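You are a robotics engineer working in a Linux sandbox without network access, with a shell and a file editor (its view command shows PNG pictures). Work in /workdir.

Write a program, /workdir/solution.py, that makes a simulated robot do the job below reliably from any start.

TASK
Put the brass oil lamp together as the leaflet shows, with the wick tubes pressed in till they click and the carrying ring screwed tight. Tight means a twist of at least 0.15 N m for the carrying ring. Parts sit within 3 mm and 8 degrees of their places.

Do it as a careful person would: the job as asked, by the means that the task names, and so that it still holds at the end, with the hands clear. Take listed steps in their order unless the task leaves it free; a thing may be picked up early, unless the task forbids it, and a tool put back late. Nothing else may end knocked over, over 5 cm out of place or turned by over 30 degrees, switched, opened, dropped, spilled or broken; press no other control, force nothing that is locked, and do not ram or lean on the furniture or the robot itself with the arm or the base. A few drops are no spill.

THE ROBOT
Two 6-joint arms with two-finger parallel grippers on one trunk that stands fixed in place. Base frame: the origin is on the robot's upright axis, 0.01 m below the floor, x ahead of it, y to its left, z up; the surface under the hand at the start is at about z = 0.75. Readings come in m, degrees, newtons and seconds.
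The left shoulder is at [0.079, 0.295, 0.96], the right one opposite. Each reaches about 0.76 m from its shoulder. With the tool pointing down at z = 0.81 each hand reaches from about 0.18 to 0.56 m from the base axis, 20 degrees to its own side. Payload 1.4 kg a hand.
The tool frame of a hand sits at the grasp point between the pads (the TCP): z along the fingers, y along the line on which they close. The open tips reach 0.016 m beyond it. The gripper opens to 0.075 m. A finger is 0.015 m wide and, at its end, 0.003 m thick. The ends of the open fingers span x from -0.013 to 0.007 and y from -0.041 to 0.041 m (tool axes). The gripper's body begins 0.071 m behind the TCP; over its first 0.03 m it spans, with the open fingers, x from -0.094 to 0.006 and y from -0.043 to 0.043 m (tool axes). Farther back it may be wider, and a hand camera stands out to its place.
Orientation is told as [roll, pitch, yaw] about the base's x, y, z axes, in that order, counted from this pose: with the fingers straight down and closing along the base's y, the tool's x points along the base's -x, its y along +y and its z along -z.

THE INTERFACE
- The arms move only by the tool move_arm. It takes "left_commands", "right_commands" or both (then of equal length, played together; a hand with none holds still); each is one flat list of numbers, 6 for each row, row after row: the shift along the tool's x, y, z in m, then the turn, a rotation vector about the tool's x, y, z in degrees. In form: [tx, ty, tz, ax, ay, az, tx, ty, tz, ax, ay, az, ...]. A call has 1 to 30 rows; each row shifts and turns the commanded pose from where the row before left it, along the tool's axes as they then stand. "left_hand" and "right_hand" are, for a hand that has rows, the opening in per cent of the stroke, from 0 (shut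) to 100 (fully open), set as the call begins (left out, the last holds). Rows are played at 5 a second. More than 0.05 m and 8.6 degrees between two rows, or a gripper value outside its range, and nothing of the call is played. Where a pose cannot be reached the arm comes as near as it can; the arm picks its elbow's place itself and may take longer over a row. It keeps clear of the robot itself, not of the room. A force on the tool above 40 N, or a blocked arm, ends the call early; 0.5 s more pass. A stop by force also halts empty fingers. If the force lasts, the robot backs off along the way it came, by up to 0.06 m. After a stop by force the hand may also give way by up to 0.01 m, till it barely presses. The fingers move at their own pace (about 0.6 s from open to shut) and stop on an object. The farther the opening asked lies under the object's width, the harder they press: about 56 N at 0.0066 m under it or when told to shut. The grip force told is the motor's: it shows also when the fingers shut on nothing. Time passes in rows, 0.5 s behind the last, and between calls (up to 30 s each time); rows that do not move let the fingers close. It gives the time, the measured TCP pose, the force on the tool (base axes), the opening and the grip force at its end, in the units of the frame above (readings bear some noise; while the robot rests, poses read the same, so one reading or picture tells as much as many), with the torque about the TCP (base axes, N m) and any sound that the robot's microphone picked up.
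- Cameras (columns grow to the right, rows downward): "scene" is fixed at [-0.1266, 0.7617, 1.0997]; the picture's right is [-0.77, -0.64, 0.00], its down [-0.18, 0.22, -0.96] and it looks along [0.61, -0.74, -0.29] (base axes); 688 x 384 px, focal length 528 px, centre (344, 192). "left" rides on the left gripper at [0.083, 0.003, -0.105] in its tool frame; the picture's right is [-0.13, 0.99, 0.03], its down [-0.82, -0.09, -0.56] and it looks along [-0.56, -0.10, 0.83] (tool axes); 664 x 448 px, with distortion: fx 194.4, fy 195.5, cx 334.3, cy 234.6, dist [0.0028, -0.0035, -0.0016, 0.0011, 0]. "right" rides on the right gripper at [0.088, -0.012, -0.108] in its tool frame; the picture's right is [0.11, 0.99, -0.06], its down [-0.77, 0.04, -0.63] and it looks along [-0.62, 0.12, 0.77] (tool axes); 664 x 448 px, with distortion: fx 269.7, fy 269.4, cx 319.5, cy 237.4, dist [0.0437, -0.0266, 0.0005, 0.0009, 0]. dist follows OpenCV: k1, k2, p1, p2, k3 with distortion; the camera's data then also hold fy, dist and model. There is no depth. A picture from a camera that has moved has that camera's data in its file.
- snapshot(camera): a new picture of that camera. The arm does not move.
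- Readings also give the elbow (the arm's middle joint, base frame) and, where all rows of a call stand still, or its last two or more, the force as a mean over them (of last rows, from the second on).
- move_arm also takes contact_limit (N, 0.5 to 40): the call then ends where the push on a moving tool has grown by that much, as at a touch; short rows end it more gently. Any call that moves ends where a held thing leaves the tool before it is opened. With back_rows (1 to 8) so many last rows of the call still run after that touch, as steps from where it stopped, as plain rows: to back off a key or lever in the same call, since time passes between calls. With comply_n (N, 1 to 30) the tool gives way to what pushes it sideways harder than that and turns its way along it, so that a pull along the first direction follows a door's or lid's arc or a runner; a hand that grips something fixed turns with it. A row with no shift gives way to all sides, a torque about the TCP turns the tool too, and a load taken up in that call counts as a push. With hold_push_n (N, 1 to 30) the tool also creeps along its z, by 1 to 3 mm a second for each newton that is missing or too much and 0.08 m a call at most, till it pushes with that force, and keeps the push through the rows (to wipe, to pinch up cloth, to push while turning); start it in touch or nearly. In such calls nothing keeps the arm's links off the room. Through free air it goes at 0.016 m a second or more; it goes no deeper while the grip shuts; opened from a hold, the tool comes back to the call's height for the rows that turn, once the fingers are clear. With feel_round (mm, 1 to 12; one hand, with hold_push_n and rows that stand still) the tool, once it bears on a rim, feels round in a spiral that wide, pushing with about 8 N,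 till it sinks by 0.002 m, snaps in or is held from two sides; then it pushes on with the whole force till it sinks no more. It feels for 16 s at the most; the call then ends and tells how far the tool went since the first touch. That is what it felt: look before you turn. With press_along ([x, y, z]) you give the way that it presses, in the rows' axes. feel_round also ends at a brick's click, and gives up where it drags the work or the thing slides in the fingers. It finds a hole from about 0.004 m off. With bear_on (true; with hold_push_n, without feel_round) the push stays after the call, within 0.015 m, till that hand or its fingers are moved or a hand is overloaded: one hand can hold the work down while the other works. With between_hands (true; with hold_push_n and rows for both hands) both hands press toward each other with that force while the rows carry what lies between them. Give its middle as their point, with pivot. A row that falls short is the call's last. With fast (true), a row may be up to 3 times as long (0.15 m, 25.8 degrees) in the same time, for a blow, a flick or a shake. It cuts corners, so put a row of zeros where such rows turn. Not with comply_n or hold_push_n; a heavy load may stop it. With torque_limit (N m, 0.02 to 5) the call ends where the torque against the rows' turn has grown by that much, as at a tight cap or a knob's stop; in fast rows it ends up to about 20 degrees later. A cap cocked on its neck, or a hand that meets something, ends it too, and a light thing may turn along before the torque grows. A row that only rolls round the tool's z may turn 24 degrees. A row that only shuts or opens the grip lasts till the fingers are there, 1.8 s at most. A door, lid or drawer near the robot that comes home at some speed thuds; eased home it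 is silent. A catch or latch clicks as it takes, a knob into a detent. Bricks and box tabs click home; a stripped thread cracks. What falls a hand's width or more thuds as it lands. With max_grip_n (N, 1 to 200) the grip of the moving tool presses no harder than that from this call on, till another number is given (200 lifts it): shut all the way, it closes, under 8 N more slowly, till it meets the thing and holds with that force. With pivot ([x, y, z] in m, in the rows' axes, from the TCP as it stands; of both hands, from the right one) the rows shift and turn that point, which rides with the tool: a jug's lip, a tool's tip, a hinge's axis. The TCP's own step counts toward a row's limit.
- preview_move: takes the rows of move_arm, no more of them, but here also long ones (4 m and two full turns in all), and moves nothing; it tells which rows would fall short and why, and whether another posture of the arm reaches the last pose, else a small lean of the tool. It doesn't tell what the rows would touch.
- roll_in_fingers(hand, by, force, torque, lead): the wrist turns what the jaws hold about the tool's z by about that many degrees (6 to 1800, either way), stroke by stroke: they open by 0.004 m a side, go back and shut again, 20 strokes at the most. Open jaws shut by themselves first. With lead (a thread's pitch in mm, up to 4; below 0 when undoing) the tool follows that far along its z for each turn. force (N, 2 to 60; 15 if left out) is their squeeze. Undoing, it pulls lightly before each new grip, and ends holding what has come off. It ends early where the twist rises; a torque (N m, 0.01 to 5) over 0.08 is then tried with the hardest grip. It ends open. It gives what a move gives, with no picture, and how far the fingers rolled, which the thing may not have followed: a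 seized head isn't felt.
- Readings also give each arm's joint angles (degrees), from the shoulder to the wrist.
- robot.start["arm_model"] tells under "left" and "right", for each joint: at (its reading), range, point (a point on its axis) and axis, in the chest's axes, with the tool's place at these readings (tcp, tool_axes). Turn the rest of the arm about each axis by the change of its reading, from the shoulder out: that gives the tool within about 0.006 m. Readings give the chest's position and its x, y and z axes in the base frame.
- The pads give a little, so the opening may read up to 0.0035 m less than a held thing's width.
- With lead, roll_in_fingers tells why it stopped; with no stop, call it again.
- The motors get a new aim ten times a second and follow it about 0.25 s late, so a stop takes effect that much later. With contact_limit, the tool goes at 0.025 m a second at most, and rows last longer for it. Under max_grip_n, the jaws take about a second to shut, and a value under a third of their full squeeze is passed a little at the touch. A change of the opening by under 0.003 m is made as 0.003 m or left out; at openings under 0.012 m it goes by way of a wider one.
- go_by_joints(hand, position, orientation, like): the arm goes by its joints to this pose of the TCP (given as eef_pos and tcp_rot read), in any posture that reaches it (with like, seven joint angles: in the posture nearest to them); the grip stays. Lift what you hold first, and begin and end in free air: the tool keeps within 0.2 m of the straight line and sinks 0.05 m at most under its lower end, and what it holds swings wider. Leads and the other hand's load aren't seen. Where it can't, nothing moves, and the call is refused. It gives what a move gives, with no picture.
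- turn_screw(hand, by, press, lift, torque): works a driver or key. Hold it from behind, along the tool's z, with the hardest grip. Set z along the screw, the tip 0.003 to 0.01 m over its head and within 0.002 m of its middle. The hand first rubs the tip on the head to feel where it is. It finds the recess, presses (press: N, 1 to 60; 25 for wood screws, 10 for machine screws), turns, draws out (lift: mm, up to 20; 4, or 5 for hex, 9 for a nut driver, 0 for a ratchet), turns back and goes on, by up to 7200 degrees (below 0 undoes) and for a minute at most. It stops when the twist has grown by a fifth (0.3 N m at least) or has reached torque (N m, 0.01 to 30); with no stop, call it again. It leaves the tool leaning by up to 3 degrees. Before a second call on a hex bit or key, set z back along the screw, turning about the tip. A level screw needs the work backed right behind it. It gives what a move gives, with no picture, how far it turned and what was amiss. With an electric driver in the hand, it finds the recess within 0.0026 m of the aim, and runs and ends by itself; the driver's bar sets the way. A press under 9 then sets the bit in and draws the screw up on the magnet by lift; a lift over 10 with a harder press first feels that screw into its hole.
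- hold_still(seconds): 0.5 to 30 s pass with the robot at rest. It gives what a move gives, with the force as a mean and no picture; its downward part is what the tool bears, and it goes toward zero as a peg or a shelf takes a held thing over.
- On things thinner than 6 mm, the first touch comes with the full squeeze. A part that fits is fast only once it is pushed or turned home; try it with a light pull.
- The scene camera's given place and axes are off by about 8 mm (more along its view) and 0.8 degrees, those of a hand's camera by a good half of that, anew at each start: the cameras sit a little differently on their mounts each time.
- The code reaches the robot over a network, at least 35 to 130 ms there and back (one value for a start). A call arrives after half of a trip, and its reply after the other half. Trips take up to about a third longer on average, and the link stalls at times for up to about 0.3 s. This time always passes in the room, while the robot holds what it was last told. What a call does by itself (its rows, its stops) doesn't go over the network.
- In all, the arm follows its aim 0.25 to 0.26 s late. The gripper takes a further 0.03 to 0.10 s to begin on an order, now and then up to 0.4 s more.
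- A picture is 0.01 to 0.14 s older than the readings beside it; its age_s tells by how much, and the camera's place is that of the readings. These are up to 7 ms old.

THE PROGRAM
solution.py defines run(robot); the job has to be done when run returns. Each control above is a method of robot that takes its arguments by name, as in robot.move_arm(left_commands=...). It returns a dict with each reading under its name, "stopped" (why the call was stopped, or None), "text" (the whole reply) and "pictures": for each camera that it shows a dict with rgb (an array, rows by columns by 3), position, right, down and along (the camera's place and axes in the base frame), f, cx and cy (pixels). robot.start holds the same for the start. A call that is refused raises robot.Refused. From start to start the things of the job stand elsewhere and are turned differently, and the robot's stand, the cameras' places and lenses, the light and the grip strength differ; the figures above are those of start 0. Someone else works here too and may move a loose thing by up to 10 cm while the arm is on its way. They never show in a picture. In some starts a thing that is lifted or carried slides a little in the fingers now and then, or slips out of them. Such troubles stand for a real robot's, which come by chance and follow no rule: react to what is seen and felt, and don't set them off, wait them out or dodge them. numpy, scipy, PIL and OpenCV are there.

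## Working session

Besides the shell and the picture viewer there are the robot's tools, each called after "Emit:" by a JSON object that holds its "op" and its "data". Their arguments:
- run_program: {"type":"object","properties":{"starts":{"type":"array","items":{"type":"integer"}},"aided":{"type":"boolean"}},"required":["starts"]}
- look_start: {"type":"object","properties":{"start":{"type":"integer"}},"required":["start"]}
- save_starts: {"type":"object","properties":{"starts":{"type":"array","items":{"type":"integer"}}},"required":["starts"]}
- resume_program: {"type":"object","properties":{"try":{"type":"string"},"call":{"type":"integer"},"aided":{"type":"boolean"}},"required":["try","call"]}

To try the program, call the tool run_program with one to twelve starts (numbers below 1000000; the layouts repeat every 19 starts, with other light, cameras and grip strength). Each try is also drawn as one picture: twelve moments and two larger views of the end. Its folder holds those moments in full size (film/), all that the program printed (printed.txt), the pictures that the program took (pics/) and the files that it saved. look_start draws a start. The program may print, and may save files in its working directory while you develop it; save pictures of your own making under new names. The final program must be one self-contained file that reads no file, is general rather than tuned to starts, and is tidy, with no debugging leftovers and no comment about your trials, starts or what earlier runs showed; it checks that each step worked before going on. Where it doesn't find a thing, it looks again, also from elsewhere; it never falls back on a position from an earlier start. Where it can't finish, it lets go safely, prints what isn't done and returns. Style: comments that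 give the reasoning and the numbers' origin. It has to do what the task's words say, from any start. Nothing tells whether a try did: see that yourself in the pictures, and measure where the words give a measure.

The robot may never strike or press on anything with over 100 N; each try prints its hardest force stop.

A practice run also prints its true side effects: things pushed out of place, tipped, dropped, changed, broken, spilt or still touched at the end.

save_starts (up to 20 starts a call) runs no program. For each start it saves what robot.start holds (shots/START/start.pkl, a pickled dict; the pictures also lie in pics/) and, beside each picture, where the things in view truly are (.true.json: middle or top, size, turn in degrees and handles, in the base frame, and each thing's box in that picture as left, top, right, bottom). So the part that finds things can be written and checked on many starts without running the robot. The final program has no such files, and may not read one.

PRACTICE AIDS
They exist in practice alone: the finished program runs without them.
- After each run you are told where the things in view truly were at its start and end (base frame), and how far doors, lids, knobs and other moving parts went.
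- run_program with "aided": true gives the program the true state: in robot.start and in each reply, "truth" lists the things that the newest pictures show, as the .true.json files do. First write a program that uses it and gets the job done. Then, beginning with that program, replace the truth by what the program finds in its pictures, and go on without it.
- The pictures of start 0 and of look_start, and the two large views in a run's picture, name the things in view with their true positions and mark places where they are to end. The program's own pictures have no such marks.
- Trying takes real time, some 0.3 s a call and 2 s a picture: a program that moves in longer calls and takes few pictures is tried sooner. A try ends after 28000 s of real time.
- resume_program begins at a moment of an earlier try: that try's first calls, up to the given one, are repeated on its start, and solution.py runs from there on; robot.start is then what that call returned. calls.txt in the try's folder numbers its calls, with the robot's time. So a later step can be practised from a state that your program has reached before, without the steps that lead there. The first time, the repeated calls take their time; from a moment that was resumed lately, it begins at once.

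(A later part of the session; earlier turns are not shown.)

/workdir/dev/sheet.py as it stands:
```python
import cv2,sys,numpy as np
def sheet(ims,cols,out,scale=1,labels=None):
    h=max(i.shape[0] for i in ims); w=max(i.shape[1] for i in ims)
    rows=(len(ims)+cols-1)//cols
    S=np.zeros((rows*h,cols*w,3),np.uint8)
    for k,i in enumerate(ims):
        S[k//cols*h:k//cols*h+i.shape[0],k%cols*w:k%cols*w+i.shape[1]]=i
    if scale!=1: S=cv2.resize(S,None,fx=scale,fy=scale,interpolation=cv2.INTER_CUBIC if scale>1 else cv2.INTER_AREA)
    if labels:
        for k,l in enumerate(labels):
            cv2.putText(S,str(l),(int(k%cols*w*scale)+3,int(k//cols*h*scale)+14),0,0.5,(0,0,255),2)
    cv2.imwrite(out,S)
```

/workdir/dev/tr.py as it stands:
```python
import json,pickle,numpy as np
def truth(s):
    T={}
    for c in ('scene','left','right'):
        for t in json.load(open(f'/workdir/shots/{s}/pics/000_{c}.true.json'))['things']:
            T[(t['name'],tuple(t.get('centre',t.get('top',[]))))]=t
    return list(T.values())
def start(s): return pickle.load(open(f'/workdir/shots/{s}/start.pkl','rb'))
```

```bash
cd /workdir; ls -R runs/003_start0 | head -40; head -c 6500 runs/003_start0/printed.txt; head -5 runs/003_start0/calls.txt
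```

```text
runs/003_start0:
calls.txt
film
film.png
pics
printed.txt
solution.py

runs/003_start0/film:
00_0s.png
01_5s.png
02_5s.png
03_10s.png
04_16s.png
05_21s.png
06_21s.png
07_26s.png
08_32s.png
09_37s.png
10_37s.png
11_40s.png

runs/003_start0/pics:
000_left.json
000_left.png
000_right.json
000_right.png
000_scene.json
000_scene.png
/workdir/runs/003_start0
0.8513016700744629 dict_keys(['stopped', 'text', 'time_s', 'left_eef_pos', 'left_tcp_rot', 'left_ft_force', 'left_torque', 'left_opening', 'left_gripper_force', 'left_joint angles', 'left_elbow', 'right_eef_pos', 'right_tcp_rot', 'right_ft_force', 'right_torque', 'right_opening', 'right_gripper_force', 'right_joint angles', 'right_elbow', 'right hand out of reach, approached as far as the arm can', "left joints allow a turn about the tool's z of", "right joints allow a turn about the tool's z of", 'chest position', 'chest axes', 'truth', 'pictures']) dict_keys([])
time_s: 1.3
left_eef_pos: [0.3306, 0.2151, 1.0278]
left_tcp_rot: [-0.4, -0.4, -0.3]
left_ft_force: [-1.9, 0.6, -1.9]
left_torque: [-0.02, -0.02, -0.02]
left_opening: 0.075
left_gripper_force: 0.1
left_joint angles: [15.0, 12.3, 0.0, 79.9, 87.2, 89.7, 14.7]
left_elbow: [0.1338, 0.2801, 1.218]
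right_eef_pos: [0.3059, -0.1262, 1.0254]
right_tcp_rot: [1.0, 0.0, 0.9]
right_ft_force: [-2.5, -1.7, -2.0]
right_torque: [0.04, -0.04, -0.02]
right_opening: 0.075
right_gripper_force: 0.1
right_joint angles: [30.6, 15.2, 0.0, 76.9, 87.4, 89.1, 29.7]
right_elbow: [0.1368, -0.2549, 1.2152]
right hand out of reach, approached as far as the arm can: row 2 (row 2: joint 4 at its end (1 is at the shoulder); short by 0.03 m and 0.0 degrees)
left joints allow a turn about the tool's z of: [0.0, -100.0]
right joints allow a turn about the tool's z of: [90.0, -150.0]
chest position: [-0.0001, -0.0001, 0.9599]
chest axes: [[1.0, 0.0, 0.0], [0.0, 1.0, 0.0], [0.0, 0.0, 1.0]]
0.45677828788757324 2.0 [0.3305, 0.2152, 1.0278] [-0.4, -0.4, -0.3] [-2.0, 0.8, -2.8]
0.45067262649536133 2.8 [0.3305, 0.2152, 1.0278] [-0.4, -0.4, -0.3] [-1.1, 1.0, -0.2]
0.4555821418762207 3.5 [0.3305, 0.2152, 1.0278] [-0.4, -0.4, -0.3] [-1.4, 1.0, -1.0]
[0.001, 0, 0] 4.3 [0.3304, 0.2148, 1.0279] [-0.4, -0.4, -0.3] [-1.6, 0.8, -1.3] [15.0, 12.3, 0.0, 79.9, 87.2, 89.7, 14.7]
[0.001, 0, 0] 5.0 [0.3304, 0.2147, 1.028] [-0.5, -0.5, -0.3] [0.0, 0.2, 0.3] [15.1, 12.3, 0.0, 79.9, 87.2, 89.7, 14.7]
[0.001, 0, 0] 5.8 [0.3303, 0.2144, 1.0279] [-0.5, -0.5, -0.4] [0.3, -0.7, 0.5] [15.1, 12.3, 0.0, 79.9, 87.2, 89.7, 14.7]
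[0.001, 0, 0] 6.6 [0.3303, 0.2145, 1.028] [-0.5, -0.5, -0.4] [0.9, -0.7, 1.4] [15.1, 12.3, 0.0, 79.9, 87.2, 89.7, 14.7]
[0.001, 0, 0] 7.3 [0.3303, 0.2144, 1.0281] [-0.5, -0.5, -0.4] [1.3, 0.0, 1.3] [15.1, 12.3, 0.0, 79.9, 87.2, 89.7, 14.7]
[0.001, 0, 0] 8.1 [0.3302, 0.2144, 1.0282] [-0.5, -0.5, -0.4] [2.8, -0.1, 0.8] [15.1, 12.3, 0.0, 79.8, 87.3, 89.7, 14.7]
[0.001, 0, 0] 8.8 [0.3298, 0.2145, 1.0278] [-0.4, -0.4, -0.4] [3.0, 0.2, 1.2] [15.2, 12.3, 0.0, 79.9, 87.3, 89.7, 14.8]
[0.001, 0, 0] 9.6 [0.3288, 0.2144, 1.0266] [-0.4, -0.1, -0.4] [3.1, 0.0, 2.3] [15.2, 12.3, 0.0, 80.3, 87.3, 89.7, 14.8]
[-0.001, 0, 0] 10.3 [0.3288, 0.2145, 1.0265] [-0.4, -0.1, -0.4] [2.3, -0.9, -0.1] [15.1, 12.3, 0.0, 80.3, 87.3, 89.7, 14.7]
[-0.001, 0, 0] 11.1 [0.3288, 0.2145, 1.0265] [-0.3, -0.1, -0.4] [2.2, -0.3, 0.7] [15.1, 12.3, 0.0, 80.3, 87.3, 89.7, 14.8]
[-0.001, 0, 0] 11.8 [0.3289, 0.2146, 1.0264] [-0.3, -0.1, -0.4] [0.3, -0.9, 0.9] [15.1, 12.3, 0.0, 80.3, 87.3, 89.7, 14.7]
[-0.001, 0, 0] 12.6 [0.3289, 0.2148, 1.0263] [-0.3, 0.0, -0.4] [-0.1, 0.6, -1.0] [15.1, 12.3, 0.0, 80.3, 87.3, 89.7, 14.7]
[-0.001, 0, 0] 13.4 [0.3289, 0.2147, 1.0263] [-0.3, 0.0, -0.4] [-1.0, 0.2, -0.6] [15.1, 12.3, 0.0, 80.3, 87.3, 89.7, 14.7]
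[-0.001, 0, 0] 14.1 [0.3288, 0.2147, 1.0262] [-0.3, 0.0, -0.4] [-0.9, 0.7, -1.2] [15.1, 12.3, 0.0, 80.3, 87.3, 89.7, 14.7]
[-0.001, 0, 0] 14.9 [0.3288, 0.2152, 1.026] [-0.3, 0.0, -0.3] [-1.9, 0.8, -2.0] [15.0, 12.3, 0.0, 80.3, 87.3, 89.7, 14.7]
[-0.001, 0, 0] 15.6 [0.3288, 0.2151, 1.026] [-0.3, 0.0, -0.3] [-2.0, 0.4, -2.0] [15.1, 12.3, 0.0, 80.3, 87.3, 89.7, 14.7]
[0, 0.001, 0] 16.4 [0.3291, 0.2157, 1.0262] [-0.3, 0.0, -0.2] [-2.9, 0.7, -1.9] [14.9, 12.3, 0.0, 80.3, 87.3, 89.7, 14.7]
[0, 0.001, 0] 17.1 [0.3293, 0.2162, 1.0262] [-0.3, 0.0, -0.2] [-1.8, 0.1, -0.3] [14.8, 12.3, 0.0, 80.3, 87.3, 89.7, 14.7]
[0, 0.001, 0] 17.9 [0.3292, 0.2163, 1.0262] [-0.3, 0.0, -0.1] [-1.3, 0.3, -1.7] [14.8, 12.3, 0.0, 80.3, 87.3, 89.7, 14.6]
[0, 0.001, 0] 18.7 [0.3292, 0.2165, 1.0262] [-0.3, 0.0, -0.1] [-1.9, 0.5, -1.2] [14.8, 12.3, 0.0, 80.3, 87.3, 89.7, 14.6]
[0, 0.001, 0] 19.4 [0.3293, 0.2167, 1.0262] [-0.3, 0.0, -0.1] [-2.0, 0.1, -1.6] [14.7, 12.3, 0.0, 80.3, 87.3, 89.7, 14.6]
[0, 0.001, 0] 20.3 [0.3295, 0.2179, 1.0263] [-0.3, 0.0, 0.0] [-1.2, -0.6, -0.2] [14.5, 12.3, 0.0, 80.3, 87.3, 89.7, 14.5]
[0, 0.001, 0] 21.0 [0.3299, 0.2189, 1.0263] [-0.3, 0.0, 0.0] [-0.3, -0.5, -0.9] [14.3, 12.3, 0.0, 80.3, 87.3, 89.7, 14.3]
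[0, 0.001, 0] 21.8 [0.3301, 0.2199, 1.0263] [-0.3, 0.0, 0.0] [-0.1, 0.1, -0.1] [14.1, 12.3, 0.0, 80.3, 87.3, 89.7, 14.1]
[0, -0.001, 0] 22.6 [0.3301, 0.2198, 1.0263] [-0.3, 0.0, 0.0] [-1.2, -0.6, -0.3] [14.2, 12.3, 0.0, 80.3, 87.3, 89.7, 14.1]
[0, -0.001, 0] 23.3 [0.3301, 0.2197, 1.0262] [-0.3, 0.0, -0.1] [-1.4, 0.6, -1.1] [14.2, 12.3, 0.0, 80.3, 87.3, 89.7, 14.1]
[0, -0.001, 0] 24.1 [0.33, 0.2194, 1.0262] [-0.3, 0.0, -0.1] [-2.6, 0.7, -2.1] [14.2, 12.3, 0.0, 80.3, 87.3, 89.7, 14.1]
[0, -0.001, 0] 24.8 [0.3297, 0.2188, 1.0261] [-0.3, 0.0, -0.2] [-1.9, 0.1, -1.1] [14.4, 12.3, 0.0, 80.3, 87.3, 89.7, 14.2]
[0, -0.001, 0] 25.6 [0.3296, 0.2183, 1.0261] [-0.3, 0.0, -0.3] [-0.8, 0.6, -2.5] [14.5, 12.3, 0.0, 80.3, 87.3, 89.7, 14.2]
[0, -0.001, 0] 26.3 [0.3298, 0.2182, 1.0262] [-0.3, 0.0, -0.3] [-1.2, 1.8, -1.2] [14.5, 12.3, 0.0, 80.3, 87.3, 89.7, 14.2]
[0, -0.001, 0] 27.1 [0.3298, 0.2181, 1.0262] [-0.3, 0.0, -0.3] [-1.6, 1.5, -1.5] [14.5, 12.3, 0.0, 80.3, 87.3, 89.7, 14.2]
[0, -0.001, 0] 27.9 [0.3292, 0.217, 1.0264] [-0.3, 0.0, -0.5] [-0.7, 1.0, -1.4] [14.7, 12.3, 0.0, 80.3, 87.3, 89.7, 14.3]
[0, 0, 0.001] 28.6 [0.3292, 0.2169, 1.0264] [-0.3, 0.0, -0.5] [-3.2, 1.5, -1.2] [14.7, 12.3, 0.0, 80.3, 87.3, 89.7, 14.3]
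[0, 0, 0.001] 29.4 [0.3294, 0.2168, 1.0264] [-0.3, 0.0, -0.5] [-1.7, 1.7, -1.2] [14.7, 12.3, 0.0, 80.3, 87.2, 89.7, 14.3]
[0, 0, 0.001] 30.1 [0.3294, 0.2168, 1.0264] [-0.3, 0.0, -0.5] [-1.6, 0.1, -1.0] [14.7, 12.3, 0.0, 80.3, 87.2, 89.7, 14.3]
[0, 0, 0.001] 30.9 [0.3295, 0.2167, 1.0263] [-0.3, -0.1, -0.5] [-0.2, 0.8, -0.4] [14.7, 12.3, 0.0, 80.3, 87.2, 89.7, 14.3]
[0, 0, 0.001] 31.6 [0.3297, 0.2168, 1.0262] [-0.4, -0.1, -0.5] [-1.1, 0.7, -1.3] [14.7, 12.3, 0.0, 80.3, 87.1, 89.7, 14.3]
[0, 0, 0.001] 32.4 [0.3299, 0.217, 1.0261] [-0.4, -0.1, -0.5] [-0.3, 0.3, 0.4] [14.7, 12.3, 0.0, 80.4, 87.1, 89.7, 14.3]
[0, 0, 0.001] 33.1 [0.33, 0.217, 1.0261] [-0.4, 1 1.3 s move_arm
2 2.0 s move_arm
3 2.8 s move_arm
4 3.5 s move_arm
5 4.3 s move_arm
```

```bash
cd /workdir; cat > dev/kin0.py <<'E'
import numpy as np
from scipy.spatial.transform import Rotation as Rot
from tr import *
np.set_printoptions(precision=4,suppress=True,linewidth=160)
def rv(v): return Rot.from_rotvec(v).as_matrix()
# express every start's model at a canonical posture
for s in range(0,20,3):
    d=start(s)
    for h in('left','right'):
        m=d['arm_model'][h]; idx=[0,1,3,4,5,6]
        at=np.array(m['at'])[idx]; P=np.array(m['point'])[idx]; A=np.array(m['axis'])[idx]
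        q=np.array([0,0,90,0,90,0.])
        R=np.eye(3); t=np.zeros(3); PP=[];AA=[]
        for j in range(6):
            PP.append(R@P[j]+t); AA.append(R@A[j])
            Rj=rv(A[j]/np.linalg.norm(A[j])*np.radians(q[j]-at[j])); t=t+R@(P[j]-Rj@P[j]); R=R@Rj
        if s==0: print(np.array(PP)); print(np.array(AA)); print(R@np.array(m['tool_axes']).T)
        print(s,h,R@np.array(m['tcp'])+t,PP[2],PP[3],PP[4],d['chest position'])
E
cd dev; python3 kin0.py
```

```text
[[ 0.06    0.3    -0.0409]
 [ 0.08    0.3     0.    ]
 [ 0.08    0.3     0.264 ]
 [ 0.325   0.2999  0.324 ]
 [ 0.399   0.3     0.3635]
 [ 0.4343  0.3     0.3241]]
[[ 0.      0.     -1.    ]
 [ 0.      1.      0.    ]
 [ 0.      1.      0.    ]
 [ 0.      1.      0.    ]
 [-0.0001  0.      1.    ]
 [-1.      0.0001 -0.0001]]
[[ 0.      0.0001  1.    ]
 [-0.      1.     -0.0001]
 [-1.      0.      0.0001]]
0 left [0.5653 0.3    0.28  ] [0.08  0.3   0.264] [0.325  0.2999 0.324 ] [0.399  0.3    0.3635] [-0.0001, -0.0001, 0.9599]
[[ 0.06   -0.3    -0.0409]
 [ 0.08   -0.3     0.    ]
 [ 0.08   -0.3     0.264 ]
 [ 0.325  -0.3     0.324 ]
 [ 0.3991 -0.3     0.3635]
 [ 0.4344 -0.3     0.324 ]]
[[ 0.      0.      1.    ]
 [ 0.      1.      0.    ]
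 [ 0.      1.     -0.    ]
 [ 0.      1.     -0.    ]
 [-0.0002  0.     -1.    ]
 [ 1.     -0.     -0.0001]]
[[-0.0001  0.      1.    ]
 [ 0.0001  1.     -0.    ]
 [-1.      0.0001 -0.0001]]
0 right [ 0.5654 -0.3     0.28  ] [ 0.08  -0.3    0.264] [ 0.325 -0.3    0.324] [ 0.3991 -0.3     0.3635] [-0.0001, -0.0001, 0.9599]
3 left [0.5654 0.3    0.28  ] [0.08  0.3   0.264] [0.325  0.2999 0.324 ] [0.399  0.3    0.3635] [0.0002, -0.0, 0.96]
3 right [ 0.5653 -0.3     0.28  ] [ 0.08  -0.3    0.264] [ 0.325  -0.2999  0.324 ] [ 0.399  -0.3     0.3635] [0.0002, -0.0, 0.96]
6 left [0.5652 0.3    0.2801] [0.08  0.3   0.264] [0.3249 0.3    0.324 ] [0.399  0.3001 0.3636] [0.0, -0.0, 0.9601]
6 right [ 0.5653 -0.2999  0.28  ] [ 0.08   -0.2999  0.264 ] [ 0.325  -0.2999  0.324 ] [ 0.3989 -0.2999  0.3635] [0.0, -0.0, 0.9601]
9 left [0.5652 0.3    0.28  ] [0.08   0.2999 0.264 ] [0.325 0.3   0.324] [0.3989 0.3    0.3635] [0.0001, -0.0001, 0.96]
9 right [ 0.5653 -0.3     0.28  ] [ 0.08  -0.3    0.264] [ 0.325 -0.3    0.324] [ 0.399  -0.3     0.3636] [0.0001, -0.0001, 0.96]
12 left [0.5653 0.3    0.28  ] [0.08  0.3   0.264] [0.325  0.3    0.3241] [0.3991 0.3    0.3636] [-0.0, -0.0, 0.96]
12 right [ 0.5653 -0.3     0.2801] [ 0.08   -0.2999  0.264 ] [ 0.325  -0.2999  0.324 ] [ 0.399  -0.3     0.3636] [-0.0, -0.0, 0.96]
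15 left [0.5654 0.3    0.2799] [0.08  0.3   0.264] [0.3251 0.3    0.324 ] [0.3991 0.3    0.3635] [0.0, 0.0, 0.9599]
15 right [ 0.5653 -0.3     0.28  ] [ 0.08  -0.3    0.264] [ 0.325 -0.3    0.324] [ 0.399  -0.3     0.3635] [0.0, 0.0, 0.9599]
18 left [0.5653 0.3001 0.28  ] [0.08  0.3   0.264] [0.325  0.2999 0.324 ] [0.3989 0.3001 0.3635] [-0.0, -0.0002, 0.96]
18 right [ 0.5653 -0.3     0.2802] [ 0.08  -0.3    0.264] [ 0.3249 -0.3     0.3241] [ 0.3989 -0.3     0.3636] [-0.0, -0.0002, 0.96]
```

```bash
cd /workdir; cat > dev/base.py <<'E'
import numpy as np, cv2, pickle, time
from scipy.spatial.transform import Rotation as Rot
np.set_printoptions(precision=4,suppress=True,linewidth=170)
DOWN=np.diag([-1.,1,-1])
def rv(v): return cv2.Rodrigues(np.asarray(v,float))[0]
def rlog(R): return Rot.from_matrix(R).as_rotvec()
def unit(v): v=np.asarray(v,float); return v/np.linalg.norm(v)
def Rx(a): return rv([a,0,0])
def Ry(a): return rv([0,a,0])
def Rz(a): return rv([0,0,a])
def rpy2R(e): return Rot.from_euler('xyz',e,degrees=True).as_matrix()@DOWN
def R2rpy(R): return Rot.from_matrix(R@DOWN).as_euler('xyz',degrees=True)
rad=np.radians; deg=np.degrees
LO=rad([-148,-88,2,-88,2,-118]); HI=rad([173,118,175,88,178,118])
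SG={'left':-1,'right':1}
T0=np.array([[0,0,1.],[0,1,0],[-1,0,0]])
def fk(h,q,full=False):
    s=SG[h]; p=np.array([.06,-s*.3,.96]); P=[p]; A=[np.array([0,0,s*1.])]
    R=Rz(s*q[0]); p=p+R@[.02,0,0]; P.append(p); A.append(R[:,1])
    R=R@Ry(q[1]); p=p+R@[0,0,.264]; P.append(p); A.append(R[:,1])
    R=R@Ry(q[2]-np.pi/2); p=p+R@[.245,0,.06]; P.append(p); A.append(R[:,1])
    R=R@Ry(q[3]); p=p+R@[.074,0,0]; P.append(p); A.append(-s*R[:,2])
    R=R@Rz(-s*(q[4]-np.pi/2)); P.append(p); A.append(s*R[:,0])
    R=R@Rx(s*q[5]); p=p+R@[.1663,0,-.044]
    if full: return p,R@T0,np.array(P),np.array(A)
    return p,R@T0
def jac(h,q):
    p,R,P,A=fk(h,q,True); return np.vstack([np.cross(A,p-P).T,A.T])
def ik(h,p,R):
    s=SG[h]; W=np.asarray(p)-.1663*R[:,2]-.044*R[:,0]-[.06,-s*.3,.96]
    a=np.arctan2(W[1],W[0]); L=Rz(-a)@R; z=L[:,2]
    ph=np.arctan2(-z[2],z[0]); b=np.arcsin(np.clip(z[1],-1,1))
    r=np.hypot(W[0],W[1])-.02-.074*np.cos(ph); hgt=W[2]+.074*np.sin(ph)
    l1=.264; l2=np.hypot(.245,.06); c=(r*r+hgt*hgt-l1*l1-l2*l2)/(2*l1*l2)
    if abs(c)>1: return None
    e=np.arccos(c); q2=np.arctan2(r,hgt)-np.arctan2(l2*np.sin(e),l1+l2*np.cos(e)); q3=e+np.arctan2(.06,.245)
    M=(Ry(ph)@Rz(b)).T@L@T0.T
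    return np.array([s*a,q2,q3,ph-q2-q3+np.pi/2,np.pi/2-s*b,s*np.arctan2(M[2,1],M[1,1])])
def ok(q,m=0): return q is not None and np.all(q>LO+rad(m)) and np.all(q<HI-rad(m))
class Cam:
    def __init__(s,d):
        s.p=np.array(d['position'],float); s.R=np.array([d['right'],d['down'],d['along']],float).T
        u,_,v=np.linalg.svd(s.R); s.R=u@v
        s.K=np.array([[d['f'],0,d['cx']],[0,d.get('fy',d['f']),d['cy']],[0,0,1.]]); s.d=np.array(d.get('dist',[0]*5),float); s.rgb=d.get('rgb')
    def proj(s,X):
        X=np.asarray(X,float); Y=(X.reshape(-1,3)-s.p)@s.R
        return cv2.projectPoints(Y,np.zeros(3),np.zeros(3),s.K,s.d)[0].reshape(X.shape[:-1]+(2,))
    def ray(s,uv):
        uv=np.asarray(uv,float); n=cv2.undistortPoints(uv.reshape(-1,1,2),s.K,s.d).reshape(-1,2)
        d=np.c_[n,np.ones(len(n))]@s.R.T; return (d/np.linalg.norm(d,axis=1)[:,None]).reshape(uv.shape[:-1]+(3,))
    def onz(s,uv,z):
        d=s.ray(uv); return s.p+d*((z-s.p[2])/d[...,2])[...,None]
class Bot:
    def __init__(s,robot):
        s.r=robot; s.last=robot.start; s.log=[]
        s.cmd={h:s.pose(h) for h in SG}; s.n=0
    def pose(s,h): return np.array(s.last[h+'_eef_pos']),rpy2R(s.last[h+'_tcp_rot'])
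    def q(s,h): return rad(np.delete(s.last[h+'_joint angles'],2))
    def rec(s,r,tag=''):
        s.last=r; s.log.append(dict(tag=tag,cmd=dict(s.cmd),r={k:v for k,v in r.items() if k!='pictures'}))
        if r['stopped']: print('STOP',tag,r['stopped'])
        for k in r:
            if 'reach' in k or 'sound' in k: print(tag,k,r[k])
        return r
    def save(s): pickle.dump(s.log,open('log.pkl','wb'))
    def path(s,h,poses,grip=None,tag='',**kw):
        for i in range(0,len(poses),30):
            rows=[]; p,R=s.cmd[h]
            for p2,R2 in poses[i:i+30]:
                rows+=list(R.T@(p2-p))+list(deg(rlog(R.T@R2))); p,R=p2,R2
            s.cmd[h]=(p,R); a={h+'_commands':[float(x) for x in rows]}
            if grip is not None: a[h+'_hand']=float(np.clip(grip/.075*100,0,100))
            r=s.rec(s.r.move_arm(**a,**kw),tag)
            if r['stopped']: break
        return r
    def line(s,h,p,R=None,step=.02,**kw):
        p0,R0=s.cmd[h]; p=np.array(p,float); R=R0 if R is None else R; w=rlog(R@R0.T)
        n=int(max(np.linalg.norm(p-p0)/step,deg(np.linalg.norm(w))/7))+1
        return s.path(h,[(p0+(p-p0)*t,rv(w*t)@R0) for t in np.arange(1,n+1)/n],**kw)
    def joints(s,h,q,**kw):
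        q0=ik(h,*s.cmd[h]); n=1
        while True:
            P=[fk(h,q0+(q-q0)*t) for t in np.arange(n+1)/n]
            if all(np.linalg.norm(a[0]-b[0])<.04 and np.linalg.norm(rlog(a[1].T@b[1]))<rad(8) for a,b in zip(P,P[1:])): break
            n+=1
        return s.path(h,P[1:],**kw)
    def go(s,h,p,R,**kw):
        q=ik(h,p,R)
        if not ok(q): print('unreachable',h,p,None if q is None else deg(q)); return None
        return s.joints(h,q,**kw)
    def snap(s,c,tag=''):
        r=s.r.snapshot(camera=c); d=r['pictures'][c]; s.n+=1
        pickle.dump(dict(pic=d,cam=c,tag=tag,last={k:v for k,v in s.last.items() if k!='pictures'},truth=r.get('truth')),open(f's{s.n:03d}.pkl','wb'))
        return Cam(d),r
def tool(az,tilt,roll=0):
    "tool z leaning by tilt toward azimuth az, rolled about its z"
    return Rz(rad(az))@Ry(-rad(tilt))@DOWN@Rz(rad(roll))
E
cd dev; python3 -c "
from base import *; from tr import *
d=start(0)
for h in SG:
    q=rad(np.delete(d[h+'_joint angles'],2)); p,R=fk(h,q); print(p,R2rpy(R),d[h+'_eef_pos'],d[h+'_tcp_rot'],deg(ik(h,p,R)))
c=Cam(d['pictures']['scene']); print(c.onz([[110,276],[264,204],[35,255]],.75))
A,B=c.onz([[110,276],[264,204]],.75)
from scipy.optimize import least_squares
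n=np.cross(unit(B-A),[0,0,1])
f=lambda x:np.r_[c.proj(A+n*x[0]+[0,0,x[1]])-[22,105],c.proj(B+n*x[0]+[0,0,x[1]])-[206,85]]
r=least_squares(f,[0,.2]); print(n,r.x,r.fun)
"
```

```text
[0.3311 0.2143 0.97  ] [-0.2645  0.1733 -0.3001] [0.331, 0.214, 0.9698] [-0.3, 0.2, -0.4] [15.1 12.  93.6 74.5 89.7 14.8]
[ 0.3068 -0.1256  0.9939] [0.781  0.4473 0.803 ] [0.3066, -0.1258, 0.9938] [0.8, 0.5, 0.9] [30.6 14.9 84.6 80.5 89.1 29.8]
[[0.6084 0.4285 0.75  ]
 [0.6934 0.0422 0.75  ]
 [0.7798 0.4683 0.75  ]]
[-0.9766 -0.2151  0.    ] [-0.1408  0.2475] [ 1.2621  0.5252 -1.458  -0.9423]
```

```bash
cd /workdir; cat > solution.py <<'E'
import sys; sys.path.insert(0,'/workdir/dev')
from base import *
def run(robot):
    b=Bot(robot)
    CAM={'left':np.array([.083,.003,-.105]),'right':np.array([.088,-.012,-.108])}
    print(robot.preview_move(left_commands=[0,0,0.5,0,0,0]))
    A=np.array([.6084,.4285,.75]);B=np.array([.6934,.0422,.75]);U=np.array([.1375,.0303,.2475]);n=np.array([-.85,-.187,.495])
    def view(h,obj,d,hz,tilt,tag,daz=0):
        sh=np.array([.06,-SG[h]*.3]); az=deg(np.arctan2(*(np.array(obj)-sh)[::-1]))+daz
        R=tool(az,tilt); c=np.array([obj[0]-d*np.cos(rad(az)),obj[1]-d*np.sin(rad(az)),.75+hz]); p=c-R@CAM[h]
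        if not ok(ik(h,p,R)): print('no',tag,ik(h,p,R)); return
        b.go(h,p+[0,0,.1],R); b.line(h,p); b.snap(h,tag); b.line(h,p+[0,0,.1])
    try:
        for u,v in((.25,.85),(.7,.85),(.7,.5),(.25,.5)):
            b.go('left',A+(B-A)*u+U*v+n*.035,tool(0,50)); b.snap('left','leaf')
        b.go('left',[.45,.4,.95],tool(0,50))
        view('left',(.446,.465),.045,.04,55,'tube')
        view('left',(.458,.282),.05,.075,55,'cap')
        view('left',(.586,.191),.10,.045,65,'dish')
        view('left',(.416,.102),.06,.04,60,'lid')
        b.go('left',[.4,.3,.97],tool(0,30))
        b.go('right',[.3,-.15,.97],tool(20,30))
        view('right',(.391,-.046),.08,.09,50,'font',-15)
        view('right',(.494,-.131),.05,.04,60,'ball')
        view('right',(.554,.048),.2,.11,90,'foot',15)
        b.snap('scene')
        b.go('right',[.35,-.25,.97],tool(0,30))
        view('right',(.39,-.35),.06,.09,60,'ring',-30)
        b.go('right',[.45,-.33,.88],tool(0,0,70)); b.snap('right','holder')
        b.go('right',[.40,-.046,.83],tool(30,0,0)); b.snap('right','font')
        b.snap('scene')
    finally: b.save()
E
```

```text
(no output)
```

Emit:
{"op": "run_program", "data": {"starts": [0], "aided": true}}

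```text
start 0: the program ran to its end; ended at 58 s after 49 calls; force stops 0; side effects: none; picture: runs/004_start0/film.png
truly, at the start (base frame, m): lamp foot middle [0.554, 0.048, 0.853], turned -158.0 degrees; brass baluster middle [0.279, 0.345, 0.772], turned 50.0 degrees; drip dish middle [0.586, 0.191, 0.76], turned -63.0 degrees; ribbed ball middle [0.494, -0.131, 0.761], turned 19.0 degrees; four-spout oil font middle [0.391, -0.046, 0.768], turned 2.0 degrees; font lid middle [0.416, 0.102, 0.761], turned 131.0 degrees; snuffer cap middle [0.382, 0.313, 0.779], turned 157.0 degrees; snuffer cap middle [0.458, 0.282, 0.763], turned 122.0 degrees; snuffer cap middle [0.468, 0.142, 0.763], turned -43.0 degrees; snuffer cap middle [0.264, 0.268, 0.763], turned -4.0 degrees; shade arm middle [0.587, -0.116, 0.771], turned -131.0 degrees; brass shield middle [0.442, -0.346, 0.793], turned -165.0 degrees; brass shield middle [0.5, -0.336, 0.793], turned -171.0 degrees; wick tube middle [0.459, 0.32, 0.758], turned 0.0 degrees; wick tube middle [0.537, 0.332, 0.758], turned 144.0 degrees; wick tube middle [0.446, 0.465, 0.758], turned 26.0 degrees
truly, at the end (base frame, m): lamp foot middle [0.554, 0.048, 0.853], turned -158.0 degrees; brass baluster middle [0.279, 0.345, 0.772], turned 50.0 degrees; drip dish middle [0.586, 0.191, 0.76], turned -63.0 degrees; ribbed ball middle [0.494, -0.131, 0.761], turned 19.0 degrees; four-spout oil font middle [0.391, -0.046, 0.768], turned 2.0 degrees; font lid middle [0.416, 0.102, 0.761], turned 131.0 degrees; snuffer cap middle [0.382, 0.313, 0.779], turned 157.0 degrees; snuffer cap middle [0.458, 0.282, 0.763], turned 122.0 degrees; snuffer cap middle [0.468, 0.142, 0.763], turned -43.0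 degrees; snuffer cap middle [0.264, 0.268, 0.763], turned -4.0 degrees; shade arm middle [0.587, -0.116, 0.771], turned -131.0 degrees; brass shield middle [0.442, -0.346, 0.793], turned -165.0 degrees; brass shield middle [0.5, -0.336, 0.793], turned -171.0 degrees; wick tube middle [0.459, 0.32, 0.758], turned 0.0 degrees; wick tube middle [0.537, 0.332, 0.758], turned 144.0 degrees; wick tube middle [0.446, 0.465, 0.758], turned 26.0 degrees
{'stopped': None, 'text': 'every row is in reach', 'every row is in reach': '', 'truth': [{'name': 'lamp foot', 'centre': [0.554, 0.048, 0.853], 'size': [0.139, 0.139, 0.207], 'yaw': -158.0, 'tilt': 0, 'foot_top_z': [0.75, 0.956]}, {'name': 'brass baluster', 'centre': [0.279, 0.345, 0.772], 'size': [0.034, 0.034, 0.046], 'yaw': 50.0, 'tilt': 0, 'foot_top_z': [0.75, 0.795]}, {'name': 'drip dish', 'centre': [0.586, 0.191, 0.76], 'size': [0.099, 0.099, 0.02], 'yaw': -63.0, 'tilt': 0, 'foot_top_z': [0.75, 0.769]}, {'name': 'ribbed ball', 'centre': [0.494, -0.131, 0.761], 'size': [0.029, 0.029, 0.022], 'yaw': 19.0, 'tilt': 0, 'foot_top_z': [0.75, 0.771]}, {'name': 'four-spout oil font', 'centre': [0.391, -0.046, 0.768], 'size': [0.106, 0.106, 0.038], 'yaw': 2.0, 'tilt': 0, 'foot_top_z': [0.75, 0.787]}, {'name': 'font lid', 'centre': [0.416, 0.102, 0.761], 'size': [0.048, 0.045, 0.022], 'yaw': 131.0, 'tilt': 0, 'foot_top_z': [0.75, 0.771]}, {'name': 'snuffer cap', 'centre': [0.382, 0.313, 0.779], 'size': [0.016, 0.016, 0.028], 'yaw': 157.0, 'tilt': 0, 'foot_top_z': [0.765, 0.793]}, {'name': 'snuffer cap', 'centre': [0.458, 0.282, 0.763], 'size': [0.016, 0.016, 0.028], 'yaw': 122.0, 'tilt': 0, 'foot_top_z': [0.75, 0.777]}, {'name': 'snuffer cap', 'centre': [0.468, 0.142, 0.763], 'size': [0.016, 0.016, 0.028], 'yaw': -43.0, 'tilt': 0, 'foot_top_z':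 [0.75, 0.777]}, {'name': 'snuffer cap', 'centre': [0.264, 0.268, 0.763], 'size': [0.016, 0.016, 0.028], 'yaw': -4.0, 'tilt': 0, 'foot_top_z': [0.75, 0.777]}, {'name': 'shade arm', 'centre': [0.587, -0.116, 0.771], 'size': [0.205, 0.02, 0.043], 'yaw': -131.0, 'tilt': 0, 'foot_top_z': [0.75, 0.792]}, {'name': 'brass shield', 'centre': [0.442, -0.346, 0.793], 'size': [0.011, 0.05, 0.072], 'yaw': -165.0, 'tilt': 0, 'foot_top_z': [0.757, 0.829]}, {'name': 'brass shield', 'centre': [0.5, -0.336, 0.793], 'size': [0.011, 0.05, 0.072], 'yaw': -171.0, 'tilt': 0, 'foot_top_z': [0.757, 0.829]}, {'name': 'wick tube', 'centre': [0.459, 0.32, 0.758], 'size': [0.017, 0.017, 0.033], 'yaw': 0.0, 'tilt': 90, 'foot_top_z': [0.75, 0.766]}, {'name': 'wick tube', 'centre': [0.537, 0.332, 0.758], 'size': [0.017, 0.017, 0.033], 'yaw': 144.0, 'tilt': 90, 'foot_top_z': [0.75, 0.766]}, {'name': 'wick tube', 'centre': [0.446, 0.465, 0.758], 'size': [0.017, 0.017, 0.033], 'yaw': 26.0, 'tilt': 90, 'foot_top_z': [0.75, 0.766]}], 'pictures': {}}
unreachable left [0.7168 0.3511 0.9777] None
unreachable left [0.755  0.1773 0.9777] None
```

```bash
cd /workdir; ls runs/004_start0/pics | grep png | tr '\n' ' '; cd dev; cat > ld.py <<'E'
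from base import *
import glob
from sheet import sheet
def S(run,n):
    d=pickle.load(open(glob.glob(f'/workdir/runs/{run:03d}_*/s{n:03d}.pkl')[0],'rb')); d['C']=Cam(d['pic']); d['bgr']=d['pic']['rgb'][...,::-1].copy(); return d
def up(i,k): return cv2.resize(i,None,fx=k,fy=k,interpolation=cv2.INTER_CUBIC)
E
python3 -c "
from ld import *
sheet([cv2.rotate(S(4,n)['bgr'],cv2.ROTATE_180) for n in (3,4)],2,'../tmp/a.png',1.5)
sheet([cv2.rotate(S(4,n)['bgr'],cv2.ROTATE_180) for n in (5,6,7,8,9,10,11,13,14)],3,'../tmp/b.png',1)
"
```

```text
000_left.png 000_right.png 000_scene.png 002_left.png 003_left.png 005_left.png 007_left.png 012_left.png 017_left.png 022_left.png 026_left.png 034_right.png 039_right.png 044_right.png 046_scene.png 051_right.png 054_right.png 057_right.png 058_scene.png 
```

View /workdir/tmp/a.png

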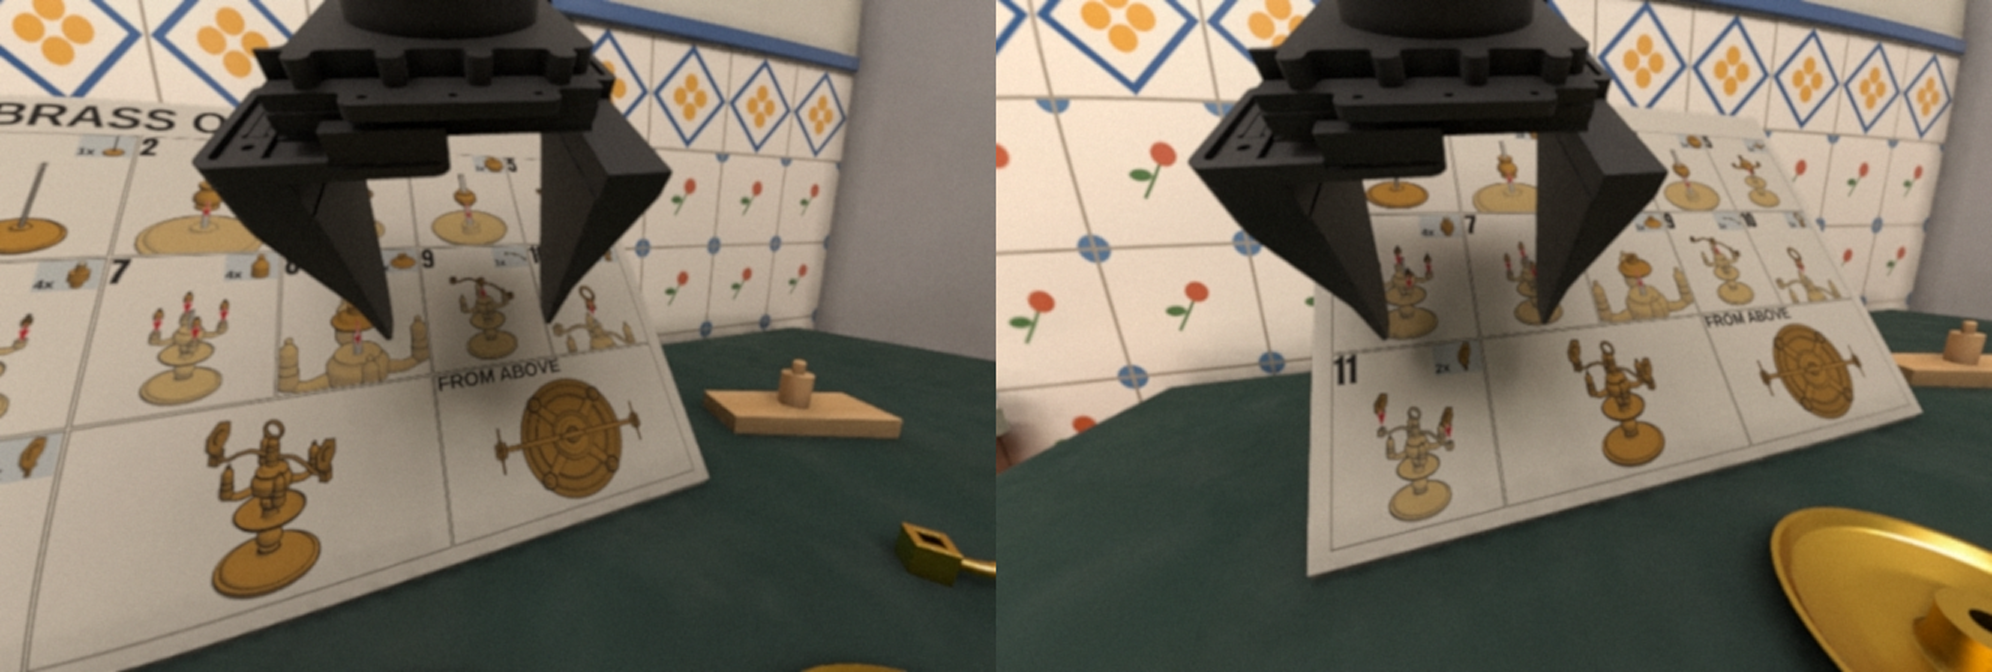

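View /workdir/tmp/b.png

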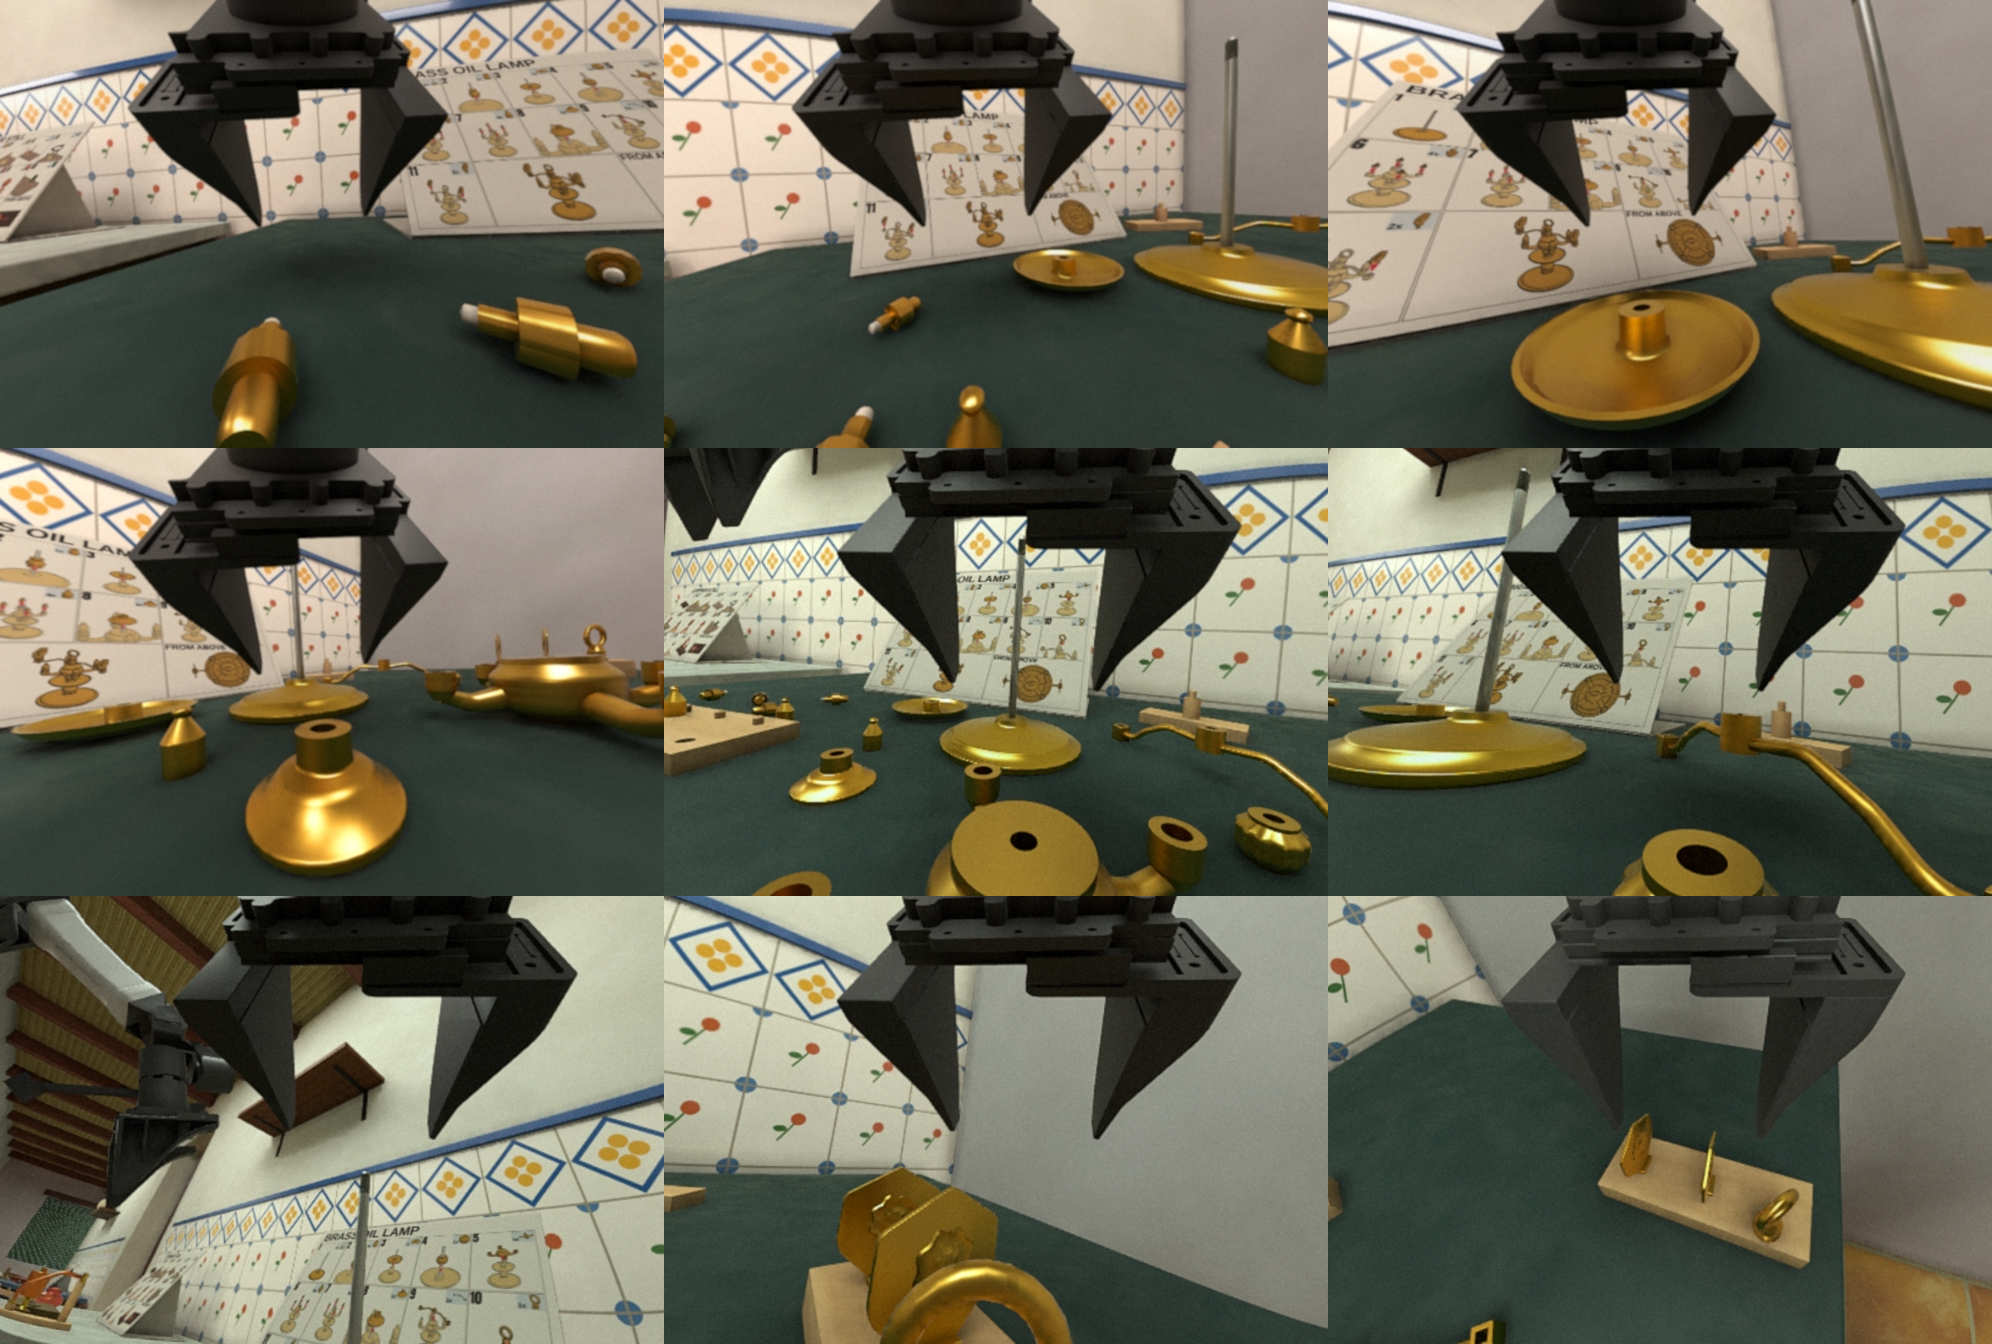

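```bash
cd /workdir/dev; cat > leaf.py <<'E'
from ld import *; from tr import *
import sys
i0=cv2.imread('../shots/0/pics/000_scene.png')
W,H=480,345
H0=cv2.getPerspectiveTransform(np.float32([[22,105],[206,85],[264,204],[110,276]]),np.float32([[0,0],[W,0],[W,H],[0,H]]))
ref=cv2.warpPerspective(i0,H0,(W,H),flags=cv2.INTER_CUBIC)
sift=cv2.SIFT_create(); af=cv2.AffineFeature_create(sift,3)
k0,d0=af.detectAndCompute(ref,None); out=[]
ss=[int(a) for a in sys.argv[1:]]
for s in ss:
    im=up(cv2.imread(f'../shots/{s}/pics/000_scene.png'),2)
    k,d=sift.detectAndCompute(im,None); m=sorted(cv2.BFMatcher().match(d,d0),key=lambda x:x.distance)[:200]
    Hm,inl=cv2.findHomography(np.float32([k[x.queryIdx].pt for x in m]),np.float32([k0[x.trainIdx].pt for x in m]),cv2.RANSAC,4)
    out.append(cv2.warpPerspective(im,Hm,(W,H),flags=cv2.INTER_CUBIC))
sheet(out,4,'../tmp/a.png',1,ss)
E
python3 leaf.py $(seq 0 19); python3 -c "
from ld import *
i=cv2.rotate(S(4,3)['bgr'],cv2.ROTATE_180); cv2.imwrite('../tmp/b.png',up(i[240:410,110:450],5))"
```

```text
(no output)
```

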